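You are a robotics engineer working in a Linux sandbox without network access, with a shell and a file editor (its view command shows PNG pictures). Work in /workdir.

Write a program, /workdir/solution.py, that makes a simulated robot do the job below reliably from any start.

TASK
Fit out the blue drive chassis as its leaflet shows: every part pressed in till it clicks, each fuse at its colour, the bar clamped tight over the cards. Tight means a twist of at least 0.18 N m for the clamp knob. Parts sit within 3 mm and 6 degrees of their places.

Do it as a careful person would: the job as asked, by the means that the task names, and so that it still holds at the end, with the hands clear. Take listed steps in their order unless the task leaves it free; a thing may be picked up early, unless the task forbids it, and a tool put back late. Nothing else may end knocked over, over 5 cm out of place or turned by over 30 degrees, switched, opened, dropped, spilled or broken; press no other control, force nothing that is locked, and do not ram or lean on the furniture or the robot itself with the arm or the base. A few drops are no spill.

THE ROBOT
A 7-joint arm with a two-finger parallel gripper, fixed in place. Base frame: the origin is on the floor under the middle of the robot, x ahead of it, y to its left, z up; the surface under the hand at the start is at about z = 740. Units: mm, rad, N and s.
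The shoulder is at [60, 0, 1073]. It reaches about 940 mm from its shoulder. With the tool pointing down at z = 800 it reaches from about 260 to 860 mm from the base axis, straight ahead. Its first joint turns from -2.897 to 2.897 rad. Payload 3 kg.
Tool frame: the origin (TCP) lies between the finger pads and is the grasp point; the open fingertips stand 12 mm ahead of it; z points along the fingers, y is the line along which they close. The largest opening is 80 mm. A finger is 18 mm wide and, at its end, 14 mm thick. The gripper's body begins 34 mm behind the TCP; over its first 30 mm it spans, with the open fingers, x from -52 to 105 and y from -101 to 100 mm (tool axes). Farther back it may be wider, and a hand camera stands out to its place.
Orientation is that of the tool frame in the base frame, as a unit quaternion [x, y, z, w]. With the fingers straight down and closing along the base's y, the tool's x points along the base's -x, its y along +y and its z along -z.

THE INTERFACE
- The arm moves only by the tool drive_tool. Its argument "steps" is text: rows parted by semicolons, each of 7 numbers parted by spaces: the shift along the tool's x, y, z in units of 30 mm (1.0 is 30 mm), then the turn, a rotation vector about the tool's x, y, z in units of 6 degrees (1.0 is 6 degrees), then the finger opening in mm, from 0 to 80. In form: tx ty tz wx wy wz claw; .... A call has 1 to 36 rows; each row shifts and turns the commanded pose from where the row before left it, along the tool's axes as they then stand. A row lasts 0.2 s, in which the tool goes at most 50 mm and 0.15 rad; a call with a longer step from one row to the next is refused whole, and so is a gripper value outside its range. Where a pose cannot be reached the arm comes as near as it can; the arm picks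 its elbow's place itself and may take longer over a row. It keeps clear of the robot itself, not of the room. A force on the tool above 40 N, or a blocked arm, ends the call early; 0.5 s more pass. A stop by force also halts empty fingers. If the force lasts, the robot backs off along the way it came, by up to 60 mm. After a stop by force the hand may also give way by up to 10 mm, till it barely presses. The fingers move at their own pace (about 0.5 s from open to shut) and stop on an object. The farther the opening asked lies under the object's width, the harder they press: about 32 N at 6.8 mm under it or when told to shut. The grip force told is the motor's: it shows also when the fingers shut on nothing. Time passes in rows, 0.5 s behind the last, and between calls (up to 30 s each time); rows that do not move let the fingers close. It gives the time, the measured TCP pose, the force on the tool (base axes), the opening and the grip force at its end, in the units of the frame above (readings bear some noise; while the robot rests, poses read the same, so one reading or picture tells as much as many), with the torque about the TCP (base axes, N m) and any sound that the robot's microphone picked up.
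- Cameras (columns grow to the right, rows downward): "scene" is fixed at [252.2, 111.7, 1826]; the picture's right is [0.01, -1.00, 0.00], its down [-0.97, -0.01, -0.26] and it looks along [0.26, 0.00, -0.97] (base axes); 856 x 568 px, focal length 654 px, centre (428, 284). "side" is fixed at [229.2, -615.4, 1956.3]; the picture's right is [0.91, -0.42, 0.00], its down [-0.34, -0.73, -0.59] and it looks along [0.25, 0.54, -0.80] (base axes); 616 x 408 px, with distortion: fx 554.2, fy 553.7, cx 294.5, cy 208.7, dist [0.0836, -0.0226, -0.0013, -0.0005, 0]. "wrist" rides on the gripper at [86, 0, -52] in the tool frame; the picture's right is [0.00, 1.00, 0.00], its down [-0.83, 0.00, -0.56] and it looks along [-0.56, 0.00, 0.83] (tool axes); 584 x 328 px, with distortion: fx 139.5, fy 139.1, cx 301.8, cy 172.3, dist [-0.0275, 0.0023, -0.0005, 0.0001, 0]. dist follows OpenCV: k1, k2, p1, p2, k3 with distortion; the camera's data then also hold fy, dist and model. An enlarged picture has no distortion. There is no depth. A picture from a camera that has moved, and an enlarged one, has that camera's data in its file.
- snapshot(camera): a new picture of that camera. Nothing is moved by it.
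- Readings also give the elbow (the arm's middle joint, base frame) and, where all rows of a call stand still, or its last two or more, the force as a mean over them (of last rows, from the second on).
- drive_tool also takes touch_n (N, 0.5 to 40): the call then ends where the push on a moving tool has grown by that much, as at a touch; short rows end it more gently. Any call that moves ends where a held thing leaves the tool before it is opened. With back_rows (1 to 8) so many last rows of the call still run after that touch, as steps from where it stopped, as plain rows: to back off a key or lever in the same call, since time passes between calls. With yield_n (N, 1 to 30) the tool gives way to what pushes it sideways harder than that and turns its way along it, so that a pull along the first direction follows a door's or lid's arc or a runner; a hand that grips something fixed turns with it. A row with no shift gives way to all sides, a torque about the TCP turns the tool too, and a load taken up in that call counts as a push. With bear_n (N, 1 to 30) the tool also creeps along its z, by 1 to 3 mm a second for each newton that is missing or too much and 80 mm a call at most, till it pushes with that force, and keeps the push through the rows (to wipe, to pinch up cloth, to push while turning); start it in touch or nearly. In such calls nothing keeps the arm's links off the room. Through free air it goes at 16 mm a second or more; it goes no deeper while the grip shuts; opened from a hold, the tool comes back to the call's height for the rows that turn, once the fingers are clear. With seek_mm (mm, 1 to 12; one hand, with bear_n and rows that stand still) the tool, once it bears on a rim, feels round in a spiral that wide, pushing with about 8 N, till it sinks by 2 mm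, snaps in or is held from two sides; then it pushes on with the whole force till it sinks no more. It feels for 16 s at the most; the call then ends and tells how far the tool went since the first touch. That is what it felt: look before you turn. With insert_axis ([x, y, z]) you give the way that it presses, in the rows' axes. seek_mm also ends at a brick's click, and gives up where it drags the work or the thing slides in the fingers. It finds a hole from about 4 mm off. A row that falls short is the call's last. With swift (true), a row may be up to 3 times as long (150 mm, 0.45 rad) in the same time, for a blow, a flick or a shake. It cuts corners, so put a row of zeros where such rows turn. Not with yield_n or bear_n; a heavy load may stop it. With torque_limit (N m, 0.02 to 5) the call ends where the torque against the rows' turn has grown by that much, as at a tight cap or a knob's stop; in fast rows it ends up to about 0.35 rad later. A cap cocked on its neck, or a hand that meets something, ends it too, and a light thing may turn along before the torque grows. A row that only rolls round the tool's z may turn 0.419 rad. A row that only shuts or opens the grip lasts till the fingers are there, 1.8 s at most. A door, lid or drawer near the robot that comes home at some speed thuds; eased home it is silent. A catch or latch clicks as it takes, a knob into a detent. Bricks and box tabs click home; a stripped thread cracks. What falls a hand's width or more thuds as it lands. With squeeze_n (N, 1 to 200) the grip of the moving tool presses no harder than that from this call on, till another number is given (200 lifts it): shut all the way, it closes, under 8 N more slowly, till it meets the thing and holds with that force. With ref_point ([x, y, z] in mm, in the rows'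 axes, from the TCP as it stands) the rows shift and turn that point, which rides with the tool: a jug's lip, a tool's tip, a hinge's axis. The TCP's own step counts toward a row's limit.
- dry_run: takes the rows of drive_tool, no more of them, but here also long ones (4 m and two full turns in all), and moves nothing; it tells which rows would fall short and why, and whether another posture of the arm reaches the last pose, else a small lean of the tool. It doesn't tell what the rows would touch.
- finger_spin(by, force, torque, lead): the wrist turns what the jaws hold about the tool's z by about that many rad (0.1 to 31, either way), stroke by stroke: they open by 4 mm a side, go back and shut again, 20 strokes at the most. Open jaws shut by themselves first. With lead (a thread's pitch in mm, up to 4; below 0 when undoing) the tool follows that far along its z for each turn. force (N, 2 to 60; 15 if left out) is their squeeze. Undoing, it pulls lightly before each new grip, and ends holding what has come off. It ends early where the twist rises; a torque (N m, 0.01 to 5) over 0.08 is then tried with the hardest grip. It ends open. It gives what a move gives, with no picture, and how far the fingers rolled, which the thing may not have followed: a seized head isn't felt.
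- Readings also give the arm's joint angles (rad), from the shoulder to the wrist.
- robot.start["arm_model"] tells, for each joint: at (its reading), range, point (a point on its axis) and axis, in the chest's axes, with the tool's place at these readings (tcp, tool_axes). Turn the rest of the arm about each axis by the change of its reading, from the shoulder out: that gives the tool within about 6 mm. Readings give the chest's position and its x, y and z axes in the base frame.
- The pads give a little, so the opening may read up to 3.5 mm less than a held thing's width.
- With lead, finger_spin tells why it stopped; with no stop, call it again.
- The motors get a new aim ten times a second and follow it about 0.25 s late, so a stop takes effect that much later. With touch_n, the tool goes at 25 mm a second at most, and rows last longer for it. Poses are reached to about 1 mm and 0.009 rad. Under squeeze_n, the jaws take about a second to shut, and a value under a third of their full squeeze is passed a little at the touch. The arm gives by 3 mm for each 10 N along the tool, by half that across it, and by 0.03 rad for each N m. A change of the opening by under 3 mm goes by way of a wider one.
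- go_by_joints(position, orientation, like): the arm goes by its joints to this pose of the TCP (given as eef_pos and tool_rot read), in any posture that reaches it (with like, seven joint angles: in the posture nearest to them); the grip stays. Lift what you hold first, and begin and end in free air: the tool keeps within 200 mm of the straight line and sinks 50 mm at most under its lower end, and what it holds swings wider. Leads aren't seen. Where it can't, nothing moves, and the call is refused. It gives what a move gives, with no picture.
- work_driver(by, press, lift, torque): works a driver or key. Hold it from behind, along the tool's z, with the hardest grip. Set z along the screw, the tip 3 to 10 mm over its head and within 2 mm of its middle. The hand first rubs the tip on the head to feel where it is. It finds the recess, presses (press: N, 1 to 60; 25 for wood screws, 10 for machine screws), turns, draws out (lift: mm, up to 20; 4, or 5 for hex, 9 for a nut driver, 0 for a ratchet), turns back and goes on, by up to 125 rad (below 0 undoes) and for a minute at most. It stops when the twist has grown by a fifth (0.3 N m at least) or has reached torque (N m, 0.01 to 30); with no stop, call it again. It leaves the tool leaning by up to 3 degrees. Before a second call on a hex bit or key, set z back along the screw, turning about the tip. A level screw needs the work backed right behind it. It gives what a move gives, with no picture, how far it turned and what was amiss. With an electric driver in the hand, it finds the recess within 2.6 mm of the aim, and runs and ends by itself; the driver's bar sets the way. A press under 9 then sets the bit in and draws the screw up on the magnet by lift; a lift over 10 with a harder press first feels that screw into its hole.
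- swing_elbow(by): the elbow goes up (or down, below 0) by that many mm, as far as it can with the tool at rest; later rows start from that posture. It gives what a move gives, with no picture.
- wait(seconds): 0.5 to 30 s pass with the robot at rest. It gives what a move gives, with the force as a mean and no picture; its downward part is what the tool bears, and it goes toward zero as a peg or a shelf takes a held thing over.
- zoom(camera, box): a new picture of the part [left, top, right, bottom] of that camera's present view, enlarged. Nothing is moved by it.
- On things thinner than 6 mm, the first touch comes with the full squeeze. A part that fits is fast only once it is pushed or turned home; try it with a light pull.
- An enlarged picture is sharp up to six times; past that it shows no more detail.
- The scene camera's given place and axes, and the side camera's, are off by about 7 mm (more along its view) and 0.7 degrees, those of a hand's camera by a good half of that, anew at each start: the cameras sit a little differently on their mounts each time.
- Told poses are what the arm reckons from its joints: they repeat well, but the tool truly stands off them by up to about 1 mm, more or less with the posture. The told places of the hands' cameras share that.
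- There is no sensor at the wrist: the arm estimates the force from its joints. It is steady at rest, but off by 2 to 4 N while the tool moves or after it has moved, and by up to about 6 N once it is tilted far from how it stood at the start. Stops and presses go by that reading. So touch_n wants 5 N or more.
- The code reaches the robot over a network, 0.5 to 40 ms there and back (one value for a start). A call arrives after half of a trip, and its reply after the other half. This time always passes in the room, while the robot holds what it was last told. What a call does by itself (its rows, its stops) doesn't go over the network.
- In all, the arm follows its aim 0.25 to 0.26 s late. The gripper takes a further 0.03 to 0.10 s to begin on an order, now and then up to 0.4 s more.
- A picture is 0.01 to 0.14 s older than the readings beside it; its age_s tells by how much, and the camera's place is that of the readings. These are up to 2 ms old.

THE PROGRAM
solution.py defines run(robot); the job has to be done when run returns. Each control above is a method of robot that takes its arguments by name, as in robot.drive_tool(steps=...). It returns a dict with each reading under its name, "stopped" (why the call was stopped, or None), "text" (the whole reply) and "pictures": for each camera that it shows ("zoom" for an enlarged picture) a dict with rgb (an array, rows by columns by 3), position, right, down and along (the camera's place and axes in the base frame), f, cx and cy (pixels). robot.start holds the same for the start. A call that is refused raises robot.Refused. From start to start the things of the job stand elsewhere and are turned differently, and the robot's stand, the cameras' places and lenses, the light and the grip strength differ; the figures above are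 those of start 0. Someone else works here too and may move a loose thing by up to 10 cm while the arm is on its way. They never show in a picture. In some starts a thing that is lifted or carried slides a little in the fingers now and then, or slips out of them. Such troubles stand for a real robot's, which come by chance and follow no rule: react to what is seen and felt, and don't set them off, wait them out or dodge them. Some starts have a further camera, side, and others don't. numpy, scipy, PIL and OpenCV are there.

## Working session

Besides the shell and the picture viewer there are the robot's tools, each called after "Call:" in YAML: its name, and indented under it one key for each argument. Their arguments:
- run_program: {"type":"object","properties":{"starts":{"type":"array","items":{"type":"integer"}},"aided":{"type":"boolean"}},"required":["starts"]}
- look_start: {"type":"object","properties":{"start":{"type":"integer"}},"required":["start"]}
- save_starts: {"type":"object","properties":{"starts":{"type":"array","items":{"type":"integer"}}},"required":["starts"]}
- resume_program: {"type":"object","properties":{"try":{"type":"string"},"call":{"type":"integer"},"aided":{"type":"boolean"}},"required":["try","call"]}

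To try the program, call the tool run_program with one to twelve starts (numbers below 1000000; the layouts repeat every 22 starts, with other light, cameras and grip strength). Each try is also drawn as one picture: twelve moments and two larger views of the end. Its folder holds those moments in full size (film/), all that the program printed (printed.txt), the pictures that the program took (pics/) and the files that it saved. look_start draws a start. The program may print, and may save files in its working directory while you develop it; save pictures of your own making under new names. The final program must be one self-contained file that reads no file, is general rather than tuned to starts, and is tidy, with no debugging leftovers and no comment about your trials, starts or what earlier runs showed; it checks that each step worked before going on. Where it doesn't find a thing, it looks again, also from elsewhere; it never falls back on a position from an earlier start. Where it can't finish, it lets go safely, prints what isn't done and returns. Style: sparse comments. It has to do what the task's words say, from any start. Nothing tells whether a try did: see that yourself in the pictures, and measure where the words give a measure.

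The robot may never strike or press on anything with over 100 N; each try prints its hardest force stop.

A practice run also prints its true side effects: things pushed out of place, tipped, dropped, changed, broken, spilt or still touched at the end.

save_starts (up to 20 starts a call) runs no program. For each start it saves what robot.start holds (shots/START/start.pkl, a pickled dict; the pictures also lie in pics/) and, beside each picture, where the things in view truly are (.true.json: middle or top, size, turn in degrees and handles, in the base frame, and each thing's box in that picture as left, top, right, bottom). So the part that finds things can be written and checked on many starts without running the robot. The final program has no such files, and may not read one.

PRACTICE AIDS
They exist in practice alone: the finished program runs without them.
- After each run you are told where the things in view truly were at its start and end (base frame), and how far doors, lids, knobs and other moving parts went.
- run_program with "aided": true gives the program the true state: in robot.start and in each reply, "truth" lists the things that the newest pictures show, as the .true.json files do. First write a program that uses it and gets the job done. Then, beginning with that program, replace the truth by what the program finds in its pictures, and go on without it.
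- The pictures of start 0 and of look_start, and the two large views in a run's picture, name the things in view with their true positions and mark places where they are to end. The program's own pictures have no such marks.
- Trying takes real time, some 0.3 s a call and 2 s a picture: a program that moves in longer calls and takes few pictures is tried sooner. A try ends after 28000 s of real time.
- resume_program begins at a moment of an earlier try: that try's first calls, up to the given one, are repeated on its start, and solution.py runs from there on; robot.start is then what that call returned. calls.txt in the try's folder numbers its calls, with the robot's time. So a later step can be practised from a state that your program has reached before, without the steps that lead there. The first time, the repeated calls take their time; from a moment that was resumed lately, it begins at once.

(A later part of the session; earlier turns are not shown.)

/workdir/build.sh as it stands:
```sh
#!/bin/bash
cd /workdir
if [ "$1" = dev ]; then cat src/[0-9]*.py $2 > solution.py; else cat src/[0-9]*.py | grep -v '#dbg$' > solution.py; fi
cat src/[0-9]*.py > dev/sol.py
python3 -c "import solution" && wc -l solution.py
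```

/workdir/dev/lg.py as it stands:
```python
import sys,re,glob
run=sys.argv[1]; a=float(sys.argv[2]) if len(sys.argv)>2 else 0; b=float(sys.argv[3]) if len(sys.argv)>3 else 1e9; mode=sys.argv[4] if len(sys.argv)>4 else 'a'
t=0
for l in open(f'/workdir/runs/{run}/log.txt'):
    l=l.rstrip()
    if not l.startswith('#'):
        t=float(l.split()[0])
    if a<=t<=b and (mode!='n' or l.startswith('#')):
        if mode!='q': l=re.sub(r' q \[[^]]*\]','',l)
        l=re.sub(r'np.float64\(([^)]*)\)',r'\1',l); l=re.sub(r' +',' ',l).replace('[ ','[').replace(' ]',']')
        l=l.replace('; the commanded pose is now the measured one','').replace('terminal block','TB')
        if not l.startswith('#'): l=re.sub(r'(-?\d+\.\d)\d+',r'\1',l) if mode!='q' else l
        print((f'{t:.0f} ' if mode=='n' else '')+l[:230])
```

```bash
cd /workdir && sed 's/q \[[^]]*\]//' runs/036_start61/log.txt | cut -c1-190 | tail -n +12 | head -120
```

```text
# examine [-122.14 -218.41   29.67] [('orange fuse', np.float64(0.95), np.float64(0.39))] [1, 2, 3]
# found orange fuse [-122.07 -217.94   29.45] up [0.   0.01 1.  ] yaw -0.72 merit 0.95
# tray [ -26.5  -263.19   -0.21    0.07   -0.02   -0.37] 0.83
529.9 [-112.77 -218.31   61.66] tilt [ 0.22 11.86] yaw -1.0 err [ 0.2  -0.36 -0.24] F [-0.5, 1.5, -0.8] Tz -0.03 w 14.8 0.0  
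531.8 [-112.33 -218.21   31.66] tilt [ 0.22 11.86] yaw -1.0 err [ 0.57 -0.14 -0.16] F [-0.5, 2.0, -0.4] Tz -0.03 w 14.8 0.1  
533.3 [-112.52 -218.41   29.86] tilt [ 0.22 11.85] yaw -1.0 err [ 0.45 -0.46  2.96] F [-4.2, 2.7, 8.1] Tz -0.09 w 14.8 0.1  
534.4 [-112.12 -218.71   29.76] tilt [ 0.21 11.62] yaw -0.9 err [ 0.85 -0.76  2.86] F [0.3, 0.5, 3.1] Tz -0.05 w 8.6 38.4  
537.7 [-103.82 -217.81   31.07] tilt [ 0.55 47.56] yaw -0.4 err [0.25 0.24 3.6 ] F [-3.9, 2.8, 11.0] Tz 0.03 w 8.6 38.2  
539.7 [-103.93 -217.61   31.27] tilt [ 0.73 47.45] yaw -0.3 err [0.15 0.44 3.8 ] F [0.7, 1.3, -0.3] Tz -0.03 w 14.4 0.2  
541.4 [-104.07 -218.42   62.27] tilt [ 0.69 47.7 ] yaw -1.0 err [ 0.   -0.36 -0.2 ] F [0.1, 0.2, -1.5] Tz -0.16 w 14.4 0.1  
544.1 [-113.37 -218.41   61.86] tilt [ 0.35 11.84] yaw -1.1 err [-0.4  -0.46 -0.04] F [0.7, 0.6, -0.3] Tz -0.18 w 14.4 0.1  
546.0 [-113.33 -217.81   31.46] tilt [ 0.35 11.84] yaw -1.1 err [-0.21  0.3  -0.43] F [0.3, 0.4, -0.4] Tz -0.09 w 14.4 0.1  
547.5 [-112.82 -218.21   29.86] tilt [ 0.23 11.73] yaw -1.1 err [ 0.15 -0.26  2.96] F [-5.1, 1.6, 10.6] Tz -0.17 w 14.4 0.0  
548.6 [-112.62 -217.81   29.76] tilt [ 0.21 11.85] yaw -0.9 err [0.35 0.14 2.86] F [-0.8, 3.2, 4.8] Tz -0.05 w 8.6 38.1  
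551.9 [-105.73 -218.41   31.07] tilt [ 0.77 47.81] yaw -0.7 err [-1.65 -0.36  3.59] F [-6.3, 2.7, 14.3] Tz 0.06 w 8.6 38.1  
553.9 [-106.03 -218.51   31.27] tilt [ 0.93 47.55] yaw -1.0 err [-1.95 -0.46  3.79] F [0.3, 1.7, -1.6] Tz 0.13 w 14.4 0.1  
555.6 [-104.47 -218.52   62.37] tilt [ 0.76 48.07] yaw -0.9 err [-0.4  -0.46 -0.1 ] F [0.6, 0.9, -1.0] Tz -0.11 w 14.4 0.1  
558.0 [  -9.3  -219.1   211.01] tilt [-0.11  0.14] yaw -0.5 err [-0.82 -0.12 -0.46] F [0.1, 0.0, -0.4] Tz 0.0 w 79.6 0.0  
559.7 [-124.19 -281.01  175.24] tilt [0.   0.03] yaw -0.4 err [-1.01  0.1   0.12] F [-0.3, 0.6, 0.0] Tz -0.08 w 79.6 0.0  
561.7 [ -89.39 -154.53  174.7 ] tilt [-0.3   0.11] yaw -30.2 err [ 0.4   0.15 -0.42] F [0.0, 0.7, 0.0] Tz -0.11 w 79.6 0.0  
# examine [-102.46 -218.08   34.71] [('orange fuse', np.float64(0.89), np.float64(0.24))] [6, 8, 7]
# found orange fuse [-109.87 -217.48   34.04] up [0.6 0.  0.8] yaw 178.85 merit 0.89
# tray [ -26.44 -263.55   -0.18    0.08   -0.04   -1.01] 0.82
565.2 [-110.17 -217.51   62.06] tilt [ 0.12 11.85] yaw -1.1 err [-0.11  0.03  0.16] F [0.6, 1.7, 1.3] Tz -0.07 w 14.8 0.0  
567.1 [-109.93 -217.51   31.76] tilt [ 0.12 11.85] yaw -1.1 err [ 0.17  0.02 -0.19] F [0.1, 1.6, -0.3] Tz -0.16 w 14.8 0.1  
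568.8 [-109.42 -217.71   29.76] tilt [ 0.23 11.73] yaw -1.1 err [ 0.64 -0.16  2.86] F [-3.6, 1.9, 12.4] Tz -0.09 w 14.8 0.2  
570.1 [-109.42 -217.91   29.86] tilt [ 0.12 11.97] yaw -1.1 err [ 0.64 -0.36  2.96] F [0.9, 1.5, 8.1] Tz -0.19 w 8.6 38.4  
573.4 [-101.43 -218.02   31.18] tilt [ 0.81 47.7 ] yaw -1.0 err [-0.26 -0.32  3.7 ] F [-4.1, 1.3, 11.4] Tz -0.04 w 8.6 38.3  
575.0 [-101.53 -218.02   31.28] tilt [ 0.81 47.55] yaw -1.0 err [-0.36 -0.32  3.8 ] F [1.1, 0.7, -0.7] Tz 0.0 w 14.4 0.1  
576.7 [-101.57 -217.82   62.08] tilt [ 0.81 47.55] yaw -1.0 err [-0.4  -0.12 -0.4 ] F [-0.2, -0.3, -0.7] Tz -0.15 w 14.4 0.1  
579.4 [-110.47 -217.91   61.36] tilt [ 0.02 11.97] yaw -1.2 err [-0.41 -0.37 -0.54] F [1.2, 1.7, -1.4] Tz -0.12 w 14.4 0.1  
581.3 [-109.73 -218.21   31.26] tilt [ 0.02 11.97] yaw -1.2 err [ 0.48 -0.54 -0.45] F [0.1, 1.7, -0.3] Tz -0.11 w 14.4 0.1  
582.8 [-110.02 -217.81   29.76] tilt [ 0.13 11.73] yaw -1.2 err [ 0.04 -0.26  2.86] F [-1.2, 0.5, 6.5] Tz -0.1 w 14.4 0.1  
583.9 [-109.72 -217.81   29.86] tilt [ 0.12 11.62] yaw -1.1 err [ 0.34 -0.26  2.96] F [-2.5, 1.6, 8.0] Tz -0.06 w 8.6 38.1  
587.2 [-100.93 -217.72   32.08] tilt [ 0.82 47.96] yaw -1.0 err [ 0.24 -0.02  4.6 ] F [-2.8, 4.0, 12.2] Tz -0.1 w 8.6 37.9  
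589.0 [-101.43 -217.92   32.18] tilt [ 0.87 47.96] yaw -1.2 err [-0.26 -0.22  4.7 ] F [0.7, 1.1, -1.1] Tz -0.13 w 14.4 0.0  
590.7 [-101.57 -217.72   62.58] tilt [ 0.87 47.96] yaw -1.2 err [-0.41 -0.02  0.1 ] F [0.4, 1.0, -1.1] Tz -0.19 w 14.4 0.1  
593.0 [  -3.9  -219.    211.32] tilt [ 0.  -0.2] yaw -0.2 err [-0.29 -0.34  0.56] F [0.0, 2.0, 0.6] Tz -0.22 w 79.6 0.1  
594.8 [-119.09 -280.81  174.65] tilt [ 0.  -0.2] yaw -0.2 err [-0.78 -0.02  0.24] F [0.1, 2.0, 0.0] Tz -0.32 w 79.6 0.0  
596.8 [ -84.69 -154.44  174.3 ] tilt [-0.39 -0.22] yaw -30.3 err [ 0.23 -0.07 -0.1 ] F [0.5, 1.3, 1.2] Tz -0.23 w 79.6 0.1  
# examine [ -97.6  -217.76   33.99] [('orange fuse', np.float64(0.74), np.float64(0.16))] [11, 13, 12]
# found orange fuse [ -89.28 -217.37   31.75] up [ 1. -0.  0.] yaw -178.69 merit 0.74
# tray [ -24.19 -263.44   -0.12    0.09   -0.06   -1.  ] 0.83
# plan orange fuse [ -89.28 -217.37   31.75] cost 17.51 home True tilt 54.79 opening 20.9 [ 12.21   0.   -10.75]
603.7 [ -89.19 -218.43   76.99] tilt [ 0.77 54.93] yaw -0.8 err [ 0.13 -1.05 -0.47] F [0.1, 2.0, 1.1] Tz 0.19 w 21.1 0.1  
# sight 14 orange fuse [-0.    0.51  0.6  -0.37 -0.04  0.07] 56 0.87
604.5 [ -88.97 -218.53   63.99] tilt [ 1.44 54.92] yaw -1.5 err [-0.25 -0.69  0.52] F [1.6, 1.5, 0.2] Tz -0.01 w 21.1 0.0  
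605.8 [ -88.84 -218.63   43.89] tilt [ 1.44 54.92] yaw -1.5 err [-0.12 -0.79 -0.07] F [0.2, 2.0, 0.4] Tz 0.16 w 21.1 0.1  
606.9 [ -88.84 -218.63   43.89] tilt [ 1.44 54.92] yaw -1.5 err [-0.12 -0.79 -0.07] F [1.4, 1.8, 1.2] Tz 0.14 w 8.6 38.5  
608.3 [ -88.78 -217.43   65.49] tilt [ 1.26 54.93] yaw -1.3 err [-0.06  0.41 -0.47] F [1.3, 1.4, -0.9] Tz -0.01 w 8.6 37.6  
609.2 [ -88.78 -217.53   65.39] tilt [ 1.44 54.92] yaw -1.5 err [-0.06  0.31 -0.57] F [1.5, 2.0, -0.2] Tz 0.07 w 8.6 37.1  
# in hand 15 orange fuse [-1.66  0.01 -1.26 -0.01  5.63  0.02] merit 0.45 moved 2.76
610.5 [ -88.77 -217.73   58.09] tilt [ 1.44 54.92] yaw -1.5 err [-0.03  0.    0.69] F [0.7, 0.3, 0.3] Tz 0.09 w 8.6 38.1  
611.2 [ -88.77 -218.73   57.59] tilt [ 1.44 54.92] yaw -1.5 err [ 0.08 -0.1   0.19] F [0.5, 1.0, -0.2] Tz 0.13 w 8.6 38.0  
612.4 [ -88.85 -218.83   44.39] tilt [ 1.44 54.92] yaw -1.5 err [-0.   -0.2  -0.21] F [-0.2, 2.2, -0.2] Tz 0.22 w 8.6 37.9  
613.5 [ -88.65 -218.63   44.49] tilt [ 1.75 54.91] yaw -1.9 err [ 0.2  -0.   -0.11] F [2.9, 1.3, -2.3] Tz 0.07 w 20.3 0.0  
615.0 [ -89.08 -218.83   69.69] tilt [ 1.68 54.91] yaw -1.7 err [-0.24 -0.21  0.29] F [0.4, 0.9, -1.3] Tz 0.05 w 20.3 0.1  
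# TROUBLE the orange fuse did not sit in the fingers as expected
617.5 [   5.51 -220.31  209.14] tilt [-0.23  0.03] yaw -0.3 err [-0.57 -0.57  0.71] F [-0.1, 1.3, -1.2] Tz -0.2 w 80.0 0.0  
619.3 [-109.29 -281.32  171.46] tilt [-0.23  0.03] yaw -0.3 err [-0.65  0.55 -0.62] F [0.5, 1.2, 0.1] Tz -0.17 w 80.0 0.0  
621.3 [ -74.99 -154.85  171.42] tilt [ 0.   -0.09] yaw -30.4 err [ 0.25  0.6  -0.66] F [0.0, 0.5, -0.1] Tz -0.26 w 80.0 0.0  
# examine [ -87.92 -218.84   31.66] [('orange fuse', np.float64(0.73), np.float64(0.17))] [16, 17, 18]
# found orange fuse [ -89.3  -217.98   31.72] up [ 1. -0. -0.] yaw -39.72 merit 0.73
# plan orange fuse [ -89.3  -217.98   31.72] cost 16.16 home False tilt 50.11 opening 20.9 [ 6.18  0.   -0.27]
627.2 [ -79.   -218.84   77.91] tilt [ 1.24 49.95] yaw -1.4 err [-0.18 -0.6   0.13] F [1.1, 1.3, -0.9] Tz -0.02 w 21.1 0.1  
# sight 19 orange fuse [-0.    0.5   0.18 -0.26 -0.01  0.07] 56 0.83
628.0 [ -78.97 -218.54   64.01] tilt [ 1.24 49.95] yaw -1.4 err [-0.33  0.2   0.23] F [1.8, 1.3, 0.4] Tz -0.02 w 21.1 0.1  
629.7 [ -79.14 -218.53   37.71] tilt [ 1.29 49.8 ] yaw -1.6 err [-0.49  0.17 -0.17] F [1.5, 0.8, 0.5] Tz 0.15 w 21.1 0.1  
630.8 [ -79.14 -218.43   37.71] tilt [ 1.29 49.8 ] yaw -1.6 err [-0.49  0.27 -0.17] F [1.4, 1.1, -0.2] Tz 0.17 w 8.6 38.1  
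632.2 [ -79.37 -218.74   60.31] tilt [ 1.29 49.8 ] yaw -1.6 err [-0.73 -0.04  0.43] F [0.4, 1.2, 0.3] Tz 0.01 w 8.6 37.7  
633.1 [ -79.57 -218.64   59.71] tilt [ 1.29 49.8 ] yaw -1.6 err [-0.93  0.06 -0.17] F [0.0, 0.8, -0.2] Tz -0.03 w 8.6 38.2  
# in hand 20 orange fuse [-1.31  0.08 -2.1   0.06 -0.07 -0.01] merit 0.39 moved 2.5
# deliver 13.33 False [ -20.22 -206.56   38.97] 0.1 40.28
638.1 [ -25.96 -207.58   57.29] tilt [ -0.77 -40.32] yaw -1.1 err [-0.08 -1.05 -0.46] F [-1.0, 1.8, 1.1] Tz -0.33 w 8.6 38.0  
639.4 [ -25.96 -207.58   57.49] tilt [ -0.77 -40.32] yaw -1.1 err [-0.05 -0.68 -0.1 ] F [0.0, 1.6, 1.1] Tz -0.36 w 8.6 38.1  out of reach, approached as far as the arm can: row 1
# in hand 21 orange fuse [ 0.55 -0.11  0.64  0.04 -0.41  0.05] merit 0.67 moved 0.92
# tray [0.25 0.05 0.05 0.01 0.01 0.05] 0.63
640.4 [ -25.94 -207.38   49.19] tilt [ -0.77 -40.32] yaw -1.1 err [-0.04 -0.48  0.54] F [-0.9, 0.3, 0.7] Tz -0.19 w 8.6 37.6  
641.1 [ -25.74 -207.08   48.69] tilt [ -0.88 -39.81] yaw -1.1 err [-0.07 -0.66  0.04] F [0.3, 0.6, 1.5] Tz -0.15 w 8.6 37.7  
641.8 [ -26.04 -205.88   48.69] tilt [ -0.88 -39.81] yaw -1.1 err [-0.42  0.07  0.05] F [-0.4, 0.7, 1.5] Tz -0.15 w 8.6 37.6  
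642.5 [ -25.64 -207.18   48.69] tilt [ -0.88 -39.81] yaw -1.1 err [-0.25 -0.97  0.07] F [-0.2, 1.1, 1.7] Tz -0.16 w 8.6 37.7  
643.2 [ -25.64 -205.88   48.79] tilt [ -0.88 -39.81] yaw -1.1 err [-0.24 -0.19  0.19] F [0.8, 1.1, 0.4] Tz -0.13 w 8.6 38.1  
644.3 [ -26.02 -206.18   36.19] tilt [ -0.88 -39.85] yaw -1.1 err [-0.63 -0.51  0.39] F [-0.3, 1.1, 1.1] Tz -0.34 w 8.6 37.3  
645.5 [ -26.02 -206.08   36.19] tilt [ -0.88 -39.81] yaw -1.1 err [-0.63 -0.41  0.39] F [0.0, 0.9, 1.6] Tz -0.33 w 20.3 0.1  
647.0 [ -25.16 -206.58   60.99] tilt [ -0.88 -39.81] yaw -1.1 err [ 0.23 -0.95 -0.22] F [-0.7, 1.1, 0.3] Tz -0.38 w 20.3 0.0  
649.1 [  73.92 -207.66  205.04] tilt [-0.11 -0.2 ] yaw -0.4 err [ 0.3  -0.41  0.46] F [-0.3, 1.3, -0.7] Tz -0.19 w 80.0 0.1  
650.3 [  74.02 -207.66  205.14] tilt [-0.11 -0.2 ] yaw -0.4 err [ 0.3  -0.27  0.4 ] F [-0.2, 0.7, 0.0] Tz -0.12 w 80.0 0.1  out of reach, approached as far as the arm can: row 1
652.0 [ -41.37 -269.27  168.86] tilt [-0.11 -0.2 ] yaw -0.4 err [-0.29  0.12  0.63] F [-0.8, 2.2, 0.9] Tz -0.2 w 80.0 0.2  
654.0 [  -7.17 -142.8   168.72] tilt [-0.25 -0.14] yaw -30.2 err [0.52 0.17 0.49] F [0.5, 1.6, -0.4] Tz -0.17 w 80.0 0.1  
# confirm orange fuse [ -20.37 -206.35   27.82] 0.97
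# found orange fuse [ -19.37 -205.93   28.1 ] up [-0.01  0.    1.  ] yaw 178.93 merit 0.97
# plan orange fuse [ -19.37 -205.93   28.1 ] cost 0.02 home True tilt 4.6 opening 20.9 [-0.61  0.   -3.78]
662.6 [ -19.27 -206.68   68.3 ] tilt [0.07 4.5 ] yaw 178.5 err [-0.47 -0.75 -0.34] F [0.5, 2.1, 0.1] Tz -0.1 w 21.1 0.1  
663.8 [ -18.67 -206.18   67.7 ] tilt [0.07 4.5 ] yaw 178.5 err [ 0.3   0.01 -0.82] F [0.5, 1.6, -0.4] Tz -0.17 w 21.1 0.1  out of reach, approached as far as the arm can: row 1
# sight 25 orange fuse [ 0.5  -1.3   0.01  0.23  0.14  1.67] 77 0.82
664.6 [ -19.05 -204.68   54.2 ] tilt [-0.24  4.38] yaw -179.7 err [ 0.22 -0.06 -0.44] F [-0.1, 2.0, 0.0] Tz -0.04 w 21.1 0.0  
665.9 [ -19.12 -205.08   34.4 ] tilt [-0.23  4.39] yaw -179.8 err [ 0.15 -0.46 -0.68] F [-0.2, 2.1, -0.6] Tz -0.02 w 21.1 0.0  
667.0 [ -19.12 -204.98   34.5 ] tilt [-0.23  4.39] yaw -179.8 err [ 0.15 -0.36 -0.58] F [0.0, 1.4, -0.5] Tz -0.04 w 8.2 37.8  
668.4 [ -19.35 -205.28   56.7 ] tilt [-0.23  4.5 ] yaw -179.8 err [-0.09 -0.66 -0.38] F [-0.3, 2.5, 0.5] Tz -0.28 w 8.2 38.1  
669.2 [ -19.25 -205.08   56.6 ] tilt [-0.23  4.39] yaw -179.8 err [ 0.01 -0.46 -0.48] F [1.2, 2.0, -0.1] Tz -0.28 w 8.2 38.5  
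# in hand 26 orange fuse [ 0.07 -0.06  0.19 -0.02  0.32 -0.02] merit 0.66 moved 0.34
# tray 0.29 0.74
# deliver -0.08 True [-56.5  71.   45.4] 0.0 5.24
677.7 [-55.24  71.25  62.16] tilt [-0.24 -5.13] yaw -0.3 err [ 1.95  0.18 -1.07] F [0.5, 1.2, -0.1] Tz -0.28 w 8.2 38.8  
# in hand 27 orange fuse [-0.02  0.24 -0.11  0.02 -0.46  0.07] merit 0.59 moved 0.38
# chassis [ 0.08 -0.64  0.08  0.06 -0.03  0.05] 0.78
678.8 [-56.14  70.05  62.36] tilt [-0.24 -4.9 ] yaw -0.3 err [ 1.07 -0.04 -0.5 ] F [0.2, 1.6, -0.7] Tz -0.31 w 8.2 38.1  
679.5 [-56.04  69.85  62.16] tilt [-0.35 -4.79] yaw -0.3 err [ 1.84 -0.34 -1.  ] F [0.8, 1.0, -0.2] Tz -0.36 w 8.2 38.1  
680.2 [-56.95  70.65  63.36] tilt [ 0.22 -4.67] yaw -0.3 err [ 1.64  0.32 -0.22] F [0.7, 0.6, 1.0] Tz -0.19 w 8.2 37.5  
680.9 [-57.75  69.35  63.36] tilt [ 0.22 -4.67] yaw -0.3 err [ 0.96 -0.59  0.08] F [0.2, 1.1, 0.7] Tz -0.17 w 8.2 37.7  
681.6 [-57.65  70.15  62.76] tilt [ 0.22 -4.67] yaw -0.3 err [ 0.71 -0.19 -0.22] F [0.3, 1.4, 0.6] Tz -0.16 w 8.2 38.2  
682.3 [-56.55  70.35  62.66] tilt [ 0.22 -4.67] yaw -0.3 err [ 1.51  0.1  -0.38] F [-0.4, 0.6, 0.0] Tz -0.23 w 8.2 38.0  
683.0 [-56.45  70.45  62.86] tilt [ 0.22 -4.67] yaw -0.3 err [ 1.98  0.41 -0.3 ] F [-0.3, 1.1, -0.1] Tz -0.28 w 8.2 38.3  
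683.7 [-57.55  70.15  62.96] tilt [ 0.22 -4.67] yaw -0.3 err [ 1.3   0.38 -0.2 ] F [-0.8, 1.4, -0.6] Tz -0.19 w 8.2 37.7  
684.6 [-58.03  70.25  52.86] tilt [ 0.22 -4.67] yaw -0.3 err [ 0.82  0.48 -0.7 ] F [0.2, 1.4, 0.4] Tz -0.06 w 8.2 38.1  
685.3 [-57.13  69.45  52.86] tilt [ 0.22 -4.67] yaw -0.3 err [ 1.19 -0.17 -0.94] F [0.3, 0.6, 0.1] Tz -0.09 w 8.2 38.1  
686.0 [-57.13  69.45  52.96] tilt [ 0.22 -4.67] yaw -0.3 err [ 1.21 -0.5  -1.07] F [0.6, 0.1, 0.3] Tz -0.07 w 8.2 37.8  
686.7 [-57.33  70.45  53.86] tilt [ 0.22 -4.67] yaw -0.3 err [ 1.02  0.17 -0.35] F [-0.9, 1.1, 0.4] Tz -0.09 w 8.2 38.0  
687.4 [-57.33  70.45  53.76] tilt [ 0.22 -4.67] yaw -0.3 err [ 0.91  0.43 -0.09] F [-1.0, 1.3, 0.4] Tz -0.12 w 8.2 38.0  
688.1 [-56.83  69.35  52.86] tilt [ 0.22 -4.67] yaw -0.3 err [ 1.3  -0.4  -0.69] F [-1.1, 2.5, 1.6] Tz -0.18 w 8.2 37.9  
```

```bash
cd /workdir && ./build.sh dev && cp -r src dev/src_036
```

```text
2540 solution.py
```

Call:
run_program:
  starts: [68,73,84,85]

```text
start 68: the program ran to its end; ended at 1209 s after 714 calls; force stops 0; side effects: none; picture: runs/037_start68/film.png
truly, at the start (base frame, mm): retaining bar middle [541.0, 241.0, 756.0], turned -74.0 degrees; main card middle [673.0, 552.0, 788.0], turned -102.0 degrees; axis card middle [685.0, 608.0, 788.0], turned -102.0 degrees; axis card middle [660.0, 490.0, 788.0], turned -102.0 degrees; axis card middle [679.0, 578.0, 788.0], turned -102.0 degrees; axis card middle [666.0, 520.0, 788.0], turned -102.0 degrees; yellow fuse middle [610.0, 10.0, 763.0], turned -90.0 degrees; green fuse middle [517.0, -86.0, 744.0], turned 7.0 degrees; orange fuse middle [610.0, 56.0, 763.0], turned -90.0 degrees; relay middle [726.0, -106.0, 758.0], turned 61.0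 degrees; relay middle [930.0, -45.0, 758.0], turned 110.0 degrees; terminal block middle [484.0, -29.0, 754.0], turned 108.0 degrees; terminal block middle [819.0, 26.0, 754.0], turned -46.0 degrees; terminal block middle [677.0, 105.0, 754.0], turned 34.0 degrees; terminal block middle [940.0, 13.0, 754.0], turned -79.0 degrees; clamp knob middle [437.0, 452.0, 748.0], turned 118.0 degrees
truly, at the end (base frame, mm): retaining bar middle [751.0, 274.0, 844.0], turned -90.0 degrees; main card middle [751.0, 339.0, 798.0], turned -90.0 degrees; axis card middle [751.0, 208.0, 798.0], turned -90.0 degrees; axis card middle [750.0, 305.0, 797.0], turned -90.0 degrees; axis card middle [750.0, 240.0, 798.0], turned -90.0 degrees; axis card middle [750.0, 273.0, 797.0], turned -90.0 degrees; yellow fuse middle [653.0, 400.0, 769.0], turned -90.0 degrees; green fuse middle [653.0, 373.0, 769.0], turned 90.0 degrees; orange fuse middle [687.0, 338.0, 756.0], turned 150.0 degrees; relay middle [652.0, 308.0, 772.0], turned -90.0 degrees; relay middle [652.0, 264.0, 772.0], turned 90.0 degrees; terminal block middle [652.0, 227.0, 768.0], turned 90.0 degrees; terminal block middle [652.0, 173.0, 768.0], turned -90.0 degrees; terminal block middle [652.0, 200.0, 768.0], turned -90.0 degrees; terminal block middle [949.0, 17.0, 754.0], turned -47.0 degrees; clamp knob middle [750.0, 163.0, 856.0], turned -96.0 degrees
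At 502 s the orange fuse slipped out of the fingers.
At 695 s the terminal block did not sit in the fingers as expected.
Not fitted: orange fuse, terminal block.
cpu 115 MB 941

start 73: the program ran to its end; ended at 732 s after 510 calls; force stops 5, the hardest at 40 N; side effects: none; picture: runs/037_start73/film.png
truly, at the start (base frame, mm): retaining bar middle [556.0, 42.0, 756.0], turned -95.0 degrees; main card middle [616.0, 337.0, 788.0], turned -87.0 degrees; axis card middle [613.0, 394.0, 788.0], turned -87.0 degrees; axis card middle [619.0, 274.0, 788.0], turned -87.0 degrees; axis card middle [615.0, 364.0, 788.0], turned -87.0 degrees; axis card middle [618.0, 304.0, 788.0], turned -87.0 degrees; yellow fuse middle [610.0, -190.0, 763.0], turned -90.0 degrees; green fuse middle [640.0, -236.0, 764.0], turned -98.0 degrees; orange fuse middle [641.0, -99.0, 744.0], turned 31.0 degrees; relay middle [843.0, -237.0, 758.0], turned 164.0 degrees; relay middle [580.0, -306.0, 758.0], turned 31.0 degrees; terminal block middle [455.0, 32.0, 754.0], turned -88.0 degrees; terminal block middle [537.0, -119.0, 754.0], turned 145.0 degrees; terminal block middle [495.0, -139.0, 754.0], turned 149.0 degrees; terminal block middle [465.0, -27.0, 754.0], turned 177.0 degrees; clamp knob middle [783.0, 307.0, 748.0], turned 73.0 degrees
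truly, at the end (base frame, mm): retaining bar middle [556.0, 42.0, 756.0], turned -95.0 degrees; main card middle [751.0, 140.0, 797.0], turned -90.0 degrees; axis card middle [751.0, 105.0, 797.0], turned -90.0 degrees; axis card middle [750.0, 9.0, 798.0], turned -90.0 degrees; axis card middle [750.0, 73.0, 797.0], turned -90.0 degrees; axis card middle [750.0, 41.0, 798.0], turned -90.0 degrees; yellow fuse middle [652.0, 200.0, 769.0], turned -90.0 degrees; green fuse middle [669.0, -234.0, 763.0], turned -99.0 degrees; orange fuse middle [641.0, -94.0, 744.0], turned 22.0 degrees; relay middle [843.0, -237.0, 758.0], turned 164.0 degrees; relay middle [580.0, -306.0, 758.0], turned 31.0 degrees; terminal block middle [455.0, 32.0, 754.0], turned -88.0 degrees; terminal block middle [537.0, -119.0, 754.0], turned 145.0 degrees; terminal block middle [495.0, -139.0, 754.0], turned 149.0 degrees; terminal block middle [465.0, -27.0, 754.0], turned 177.0 degrees; clamp knob middle [783.0, 307.0, 748.0], turned 73.0 degrees
At 374 s the yellow fuse slipped out of the fingers.
At 407 s the fingers did not get hold of the yellow fuse.
At 432 s the fingers did not get hold of the yellow fuse.
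At 460 s the yellow fuse did not sit in the fingers as expected.
At 728 s the green fuse did not come free.
Stopped: the arm keeps meeting something that it has not seen.
Not fitted: green fuse, orange fuse, relay, relay, terminal block, terminal block, terminal block, terminal block, bar, knob, knob.
cpu 117 MB 907

start 84: the program ran to its end; ended at 1417 s after 876 calls; force stops 0; side effects: none; picture: runs/037_start84/film.png
truly, at the start (base frame, mm): retaining bar middle [368.0, 490.0, 756.0], turned -45.0 degrees; main card middle [296.0, 770.0, 788.0], turned -41.0 degrees; axis card middle [253.0, 808.0, 788.0], turned -41.0 degrees; axis card middle [343.0, 729.0, 788.0], turned -41.0 degrees; axis card middle [276.0, 788.0, 788.0], turned -41.0 degrees; axis card middle [321.0, 749.0, 788.0], turned -41.0 degrees; yellow fuse middle [601.0, 332.0, 763.0], turned -45.0 degrees; green fuse middle [634.0, 300.0, 763.0], turned -45.0 degrees; orange fuse middle [569.0, 365.0, 763.0], turned -45.0 degrees; relay middle [516.0, 253.0, 758.0], turned -66.0 degrees; relay middle [362.0, 425.0, 758.0], turned -119.0 degrees; terminal block middle [684.0, 256.0, 746.0], turned 133.0 degrees; terminal block middle [763.0, 501.0, 754.0], turned 10.0 degrees; terminal block middle [501.0, 190.0, 754.0], turned 22.0 degrees; terminal block middle [606.0, 212.0, 754.0], turned -159.0 degrees; clamp knob middle [269.0, 449.0, 748.0], turned -160.0 degrees
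truly, at the end (base frame, mm): retaining bar middle [513.0, 618.0, 844.0], turned 135.0 degrees; main card middle [467.0, 664.0, 797.0], turned -45.0 degrees; axis card middle [537.0, 595.0, 797.0], turned -45.0 degrees; axis card middle [514.0, 617.0, 797.0], turned -45.0 degrees; axis card middle [560.0, 572.0, 798.0], turned -45.0 degrees; axis card middle [492.0, 640.0, 798.0], turned -45.0 degrees; yellow fuse middle [355.0, 638.0, 770.0], turned -45.0 degrees; green fuse middle [374.0, 619.0, 769.0], turned 135.0 degrees; orange fuse middle [394.0, 600.0, 769.0], turned 135.0 degrees; relay middle [452.0, 542.0, 772.0], turned 135.0 degrees; relay middle [420.0, 573.0, 772.0], turned -45.0 degrees; terminal block middle [496.0, 496.0, 768.0], turned 134.0 degrees; terminal block middle [535.0, 458.0, 768.0], turned -45.0 degrees; terminal block middle [477.0, 515.0, 768.0], turned -45.0 degrees; terminal block middle [515.0, 477.0, 768.0], turned -45.0 degrees; clamp knob middle [433.0, 698.0, 856.0], turned 24.0 degrees
At 703 s there was no free way to a place.
The chassis is fitted out.
cpu 129 MB 962

start 85: the program ran to its end; ended at 1867 s after 1257 calls; force stops 0; side effects: none; picture: runs/037_start85/film.png
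truly, at the start (base frame, mm): retaining bar middle [549.0, 302.0, 756.0], turned -91.0 degrees; main card middle [584.0, 538.0, 788.0], turned -90.0 degrees; axis card middle [584.0, 596.0, 788.0], turned -90.0 degrees; axis card middle [583.0, 476.0, 788.0], turned -90.0 degrees; axis card middle [584.0, 566.0, 788.0], turned -90.0 degrees; axis card middle [583.0, 506.0, 788.0], turned -90.0 degrees; yellow fuse middle [610.0, 10.0, 763.0], turned -90.0 degrees; green fuse middle [511.0, -115.0, 744.0], turned -11.0 degrees; orange fuse middle [629.0, 106.0, 744.0], turned 120.0 degrees; relay middle [874.0, -3.0, 758.0], turned 39.0 degrees; relay middle [425.0, 10.0, 758.0], turned -142.0 degrees; terminal block middle [532.0, -52.0, 754.0], turned -123.0 degrees; terminal block middle [666.0, -111.0, 754.0], turned 6.0 degrees; terminal block middle [451.0, 220.0, 754.0], turned -160.0 degrees; terminal block middle [475.0, 156.0, 754.0], turned 19.0 degrees; clamp knob middle [670.0, 494.0, 748.0], turned -35.0 degrees
truly, at the end (base frame, mm): retaining bar middle [751.0, 275.0, 844.0], turned -90.0 degrees; main card middle [750.0, 340.0, 797.0], turned -90.0 degrees; axis card middle [749.0, 209.0, 797.0], turned -90.0 degrees; axis card middle [750.0, 305.0, 797.0], turned -90.0 degrees; axis card middle [751.0, 241.0, 797.0], turned -90.0 degrees; axis card middle [750.0, 273.0, 797.0], turned -90.0 degrees; yellow fuse middle [652.0, 400.0, 770.0], turned -90.0 degrees; green fuse middle [653.0, 373.0, 769.0], turned -90.0 degrees; orange fuse middle [653.0, 346.0, 769.0], turned 90.0 degrees; relay middle [653.0, 264.0, 772.0], turned -90.0 degrees; relay middle [652.0, 309.0, 771.0], turned -90.0 degrees; terminal block middle [652.0, 146.0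, 768.0], turned 90.0 degrees; terminal block middle [652.0, 200.0, 768.0], turned -90.0 degrees; terminal block middle [652.0, 227.0, 768.0], turned -90.0 degrees; terminal block middle [652.0, 173.0, 768.0], turned -90.0 degrees; clamp knob middle [750.0, 163.0, 856.0], turned 79.0 degrees
At 594 s the orange fuse did not sit in the fingers as expected.
At 662 s the relay did not sit in the fingers as expected.
At 720 s the relay slipped out of the fingers.
At 840 s the terminal block is no longer where it was.
At 883 s the terminal block did not sit in the fingers as expected.
The chassis is fitted out.
cpu 175 MB 957
```

```bash
cd /workdir && python3 dev/lg.py 037_start68 495 1209 n | cut -c1-200 | grep -v "^# \(stroke\|chassis\|in hand\|pushed\)" | head -150
```

```text
502 # TROUBLE the orange fuse slipped out of the fingers
509 # confirm orange fuse [-56.16 70.65 43.77] -0.22
509 # examine [-56.16 70.65 43.77] [('orange fuse', 0.08, 0.23)] [76, 78, 77]
519 # spots orange [[-20, 53, 20], [-35, 62, 25], [-20, 71, 18], [-5, 62, 15]]
519 # examine [-20.16 52.65 19.8] [('orange fuse', 0.73, 0.21)] [76, 78, 77]
519 # found orange fuse [-24.33 58.66 16.65] up [0.03 1. 0.06] yaw -39.0 merit 0.73
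519 # plan relay [15.77 -381.54 21.81] cost 0.29 home True tilt 1.0 opening 39.8 [-0. 0. 0.]
528 # sight 83 relay [0.83 -1.54 0.17 0.5 0.51 0.25] 130 0.95
534 # in hand 84 relay [0.18 -0.07 0.08 -0.02 -0.37 -0.02] merit 0.65 moved 0.25
534 # deliver 0.0 True [-56.5 33. 49.] 0.0 0.29
541 # in hand 85 relay [0.07 -0.17 -0.04 0.01 -1.37 -0.06] merit 0.68 moved 0.87
541 # chassis [-0.42 -0.5 -0.01 0.08 -0.05 0.] 0.8
549 # pushed to 3.04 False
554 # sought to -0.86 True
557 # DONE relay 91.63
557 # plan relay [220.69 -320.4 22.19] cost 11.64 home True tilt 25.68 opening 39.8 [12.32 0. -5.51]
563 # sight 86 relay [0.73 0.91 -0.21 -0.41 0.5 0.06] 138 0.94
569 # in hand 87 relay [-0.05 0.16 -0.7 -0.16 1.76 0.09] merit 0.78 moved 1.34
569 # deliver 7.1 True [-56.5 -12. 49.] 0.0 26.63
575 # in hand 88 relay [0.08 -0.04 -0. -0.03 0.35 -0.] merit 0.74 moved 0.3
575 # chassis [-0.73 -0.32 -0.01 0.03 -0.08 0.08] 0.74
578 # pushed to 1.7 False
582 # sought to 0.08 True
584 # DONE relay 92.82
584 # plan TB [-226.45 -303.2 18.76] cost 0.16 home True tilt 0.74 opening 25.0 [-0. 0. 0.6]
591 # sight 89 TB [0.06 -0.37 -0.04 -0.23 -0.08 -0.11] 134 0.92
596 # in hand 90 TB [-0.03 -0.03 -0.26 -0.11 -0.34 -0.04] merit 0.87 moved 0.39
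596 # deliver 0.06 True [-56.5 -48. 42.] 0.0 0.26
599 # in hand 91 TB [0.03 -0.02 -0.21 -0.14 1.06 -0.01] merit 0.92 moved 0.73
599 # chassis [-0.43 -0.6 0.24 0.05 0. 0.03] 0.79
603 # pushed to 7.32 False
609 # pressed -0.02 True
610 # DONE TB 95.98
610 # plan TB [109.54 -248.98 18.63] cost 0.28 home True tilt 5.59 opening 25.0 [-0.17 0. -7.41]
616 # sight 92 TB [-0.08 -1.21 0. 0.49 -0.08 0.38] 134 0.87
622 # in hand 93 TB [0.08 -0.06 0.12 0.06 0.25 -0.06] merit 0.87 moved 0.26
622 # deliver 0.0 True [-56.5 -102. 42.] 0.0 5.14
626 # in hand 94 TB [0.14 0. -0.06 0.01 0.2 -0.01] merit 0.96 moved 0.23
626 # chassis [-1.1 -0.53 0.21 0.04 -0.03 -0.02] 0.74
633 # pushed to 6.95 False
638 # pressed -0.07 True
639 # DONE TB 97.72
639 # plan TB [-32.36 -169.94 18.75] cost 13.71 home True tilt 15.0 opening 25.05 [-14.32 0. 5.4]
648 # sight 95 TB [-0.36 -1.48 0.04 0.34 -0.15 0.28] 116 0.89
653 # in hand 96 TB [0.16 0.47 0.53 -0.07 -0.3 -0.03] merit 0.7 moved 0.76
653 # deliver 1.05 True [-56.5 -75. 42.] 0.0 14.68
660 # in hand 97 TB [-0. -0.05 -0.15 -0.07 -0.11 0.04] merit 0.72 moved 0.22
660 # chassis [-0.8 -0.35 0.13 0.1 -0.09 0.01] 0.73
667 # pushed to 7.16 False
672 # pressed -0.31 True
673 # DONE TB 99.57
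673 # plan TB [231.16 -262.76 18.7] cost 33.41 home False tilt 40.02 opening 38.66 [-15.92 0. 3.35]
681 # sight 98 TB [-0.86 -1.35 -0.14 -0.36 0.28 0.65] 228 0.84
688 # in hand 99 TB [1.11 0.01 1.36 0.02 0.09 -0.01] merit 0.3 moved 1.81
695 # TROUBLE the TB did not sit in the fingers as expected
707 # examine [230.54 -264.76 18.67] [('TB', 1.13, 0.56)] [101, 100, 102]
707 # found TB [239.86 -258.03 18.52] up [0. -0. 1.] yaw 43.39 merit 1.13
707 # plan bar [-167.49 -33.51 15.66] cost 1.59 home True tilt 1.23 opening 32 [-0. 0. 3.]
716 # sight 103 bar [0.14 -0.25 0.07 0. 0.07 0.04] 148 0.77
722 # deliver 0.0 True [41.5 0. 108.4] 0.0 0.15
725 # chassis [0.82 -0.37 -0.05 -0.01 0.02 0.02] 0.61
733 # pushed to 0.54 False
735 # seen 106 bar [0.01 -0.44 -0.43 -0.06 0.08 -0.47] 0.53
735 # DONE bar 108.86
735 # plan knob [-174.91 134.76 10.12] cost 0.03 home True tilt 5.08 opening 39.6 [-0.28 0.2 -2.02]
744 # sight 107 knob [-0.67 -0.76 0.16 -0.11 -0.28 -0.02] 82 0.84
750 # in hand 108 knob [0.13 -0.12 0.17 -0.18 -0.44 0.02] merit 0.75 moved 0.34
750 # deliver -0.12 True [41.5 112.2 125.3] 0.0 4.63
754 # in hand 109 knob [0.12 0.03 -0.05 -0.14 0.01 0.01] merit 0.79 moved 0.16
754 # chassis [-0.06 -0.27 -0.25 -0.01 0.02 -0.01] 0.52
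758 # pushed to 4.89 False
760 # seen 110 knob [0.13 -0.91 5.61 -0.04 -0.22 -0.01] 0.78
760 # stroke plan 0 156 108 1.08
775 # stroke [26.5, 26.5, 26.5] [0.07, 0.33, 0.02] None
788 # stroke [28.5, 28.5, 28.5] [0.07, 0.23, -0.11] None
801 # stroke [26.5, 26.5, 26.5] [0.05, 0.07, -0.06] None
814 # stroke [28.5, 28.5, 28.5] [-0.1, 0.18, -0.12] None
826 # stroke [26.5, 26.5, 26.5] [0.14, -0.2, -0.12] None
839 # stroke [28.5, 28.5, 28.5] [0.04, -0.06, -0.05] None
851 # stroke [26.8, 26.8, 26.8] [0.06, 0.06, -0.08] None
864 # stroke [28.5, 28.5, 28.5] [-0.14, 0.09, -0.14] None
877 # stroke [26.5, 26.5, 26.5] [-0.12, 0.04, -0.23] None
889 # stroke [28.5, 28.5, 28.5] [-0.05, -0.14, 0.0] None
902 # stroke [26.5, 26.5, 26.5] [-0.34, 0.15, -0.09] None
916 # stroke [28.5, 28.5, 28.5] [-0.12, 0.27, -0.16] None
928 # stroke [26.5, 26.5, 26.5] [-0.21, 0.14, -0.13] None
942 # stroke [27.8, 26.5, 26.5] [0.05, 0.12, 0.21] None
955 # stroke [26.8, 28.2, 28.0] [-0.2, 0.03, -0.14] None
958 # seen 111 knob [-0.41 -0.31 -0.77 -0.03 -0.02 -0.22] 0.75
958 # DONE knob 112.01
958 # plan knob [-270.46 177.16 10.65] cost 0.04 home True tilt 0.22 opening 39.6 [0. -0. -3.]
971 # sight 112 knob [0.87 0.98 0.04 0.13 0.47 -0.07] 82 0.99
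976 # in hand 113 knob [0.24 0.02 0.43 -0.08 -0.27 0.02] merit 0.72 moved 0.56
976 # deliver -0.08 True [41.5 -112.2 125.3] 0.0 0.24
983 # in hand 114 knob [0.19 0.06 -0.07 -0.19 -0.16 0.01] merit 0.68 moved 0.24
983 # chassis [0.04 -0.76 0.16 0.01 -0.01 -0.02] 0.5
994 # pushed to 5.21 False
996 # seen 115 knob [-0.06 -0.49 4.7 -0.02 -0.41 -0.05] 0.76
996 # stroke plan 0 156 90 0.41
1011 # stroke [28.0, 28.0, 28.0] [-0.07, 0.07, -0.07] None
1024 # stroke [27.8, 27.8, 27.5] [0.1, -0.11, -0.12] None
1036 # stroke [28.5, 28.2, 28.2] [-0.09, -0.14, -0.03] None
1050 # stroke [27.2, 27.2, 27.0] [0.05, 0.0, -0.08] None
1063 # stroke [28.5, 28.5, 28.5] [-0.05, -0.08, -0.03] None
1075 # stroke [26.5, 26.5, 26.5] [0.26, -0.11, -0.07] None
1088 # stroke [28.5, 28.5, 28.5] [-0.1, 0.02, -0.14] None
1101 # stroke [26.5, 26.5, 26.5] [-0.05, 0.11, -0.17] None
1114 # stroke [28.5, 28.5, 28.5] [0.06, -0.02, -0.16] None
1126 # stroke [26.5, 26.5, 26.5] [-0.11, 0.2, 0.0] None
1139 # stroke [28.5, 28.5, 28.5] [0.09, -0.19, 0.01] None
1151 # stroke [26.8, 26.8, 26.5] [-0.15, -0.21, 0.11] None
1163 # stroke [28.5, 28.5, 28.5] [-0.12, -0.17, -0.08] None
1177 # stroke [26.8, 26.8, 26.8] [0.09, -0.27, 0.24] None
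1191 # stroke [27.8, 28.5, 27.0] [-0.03, -0.16, -0.25] None
1204 # stroke [27.5, 28.5, 27.5] [-0.25, -0.07, -0.05] None
1206 # seen 116 knob [-0.81 -0.13 -1.2 -0.21 0.08 -0.06] 0.79
1206 # DONE knob 115.06
```

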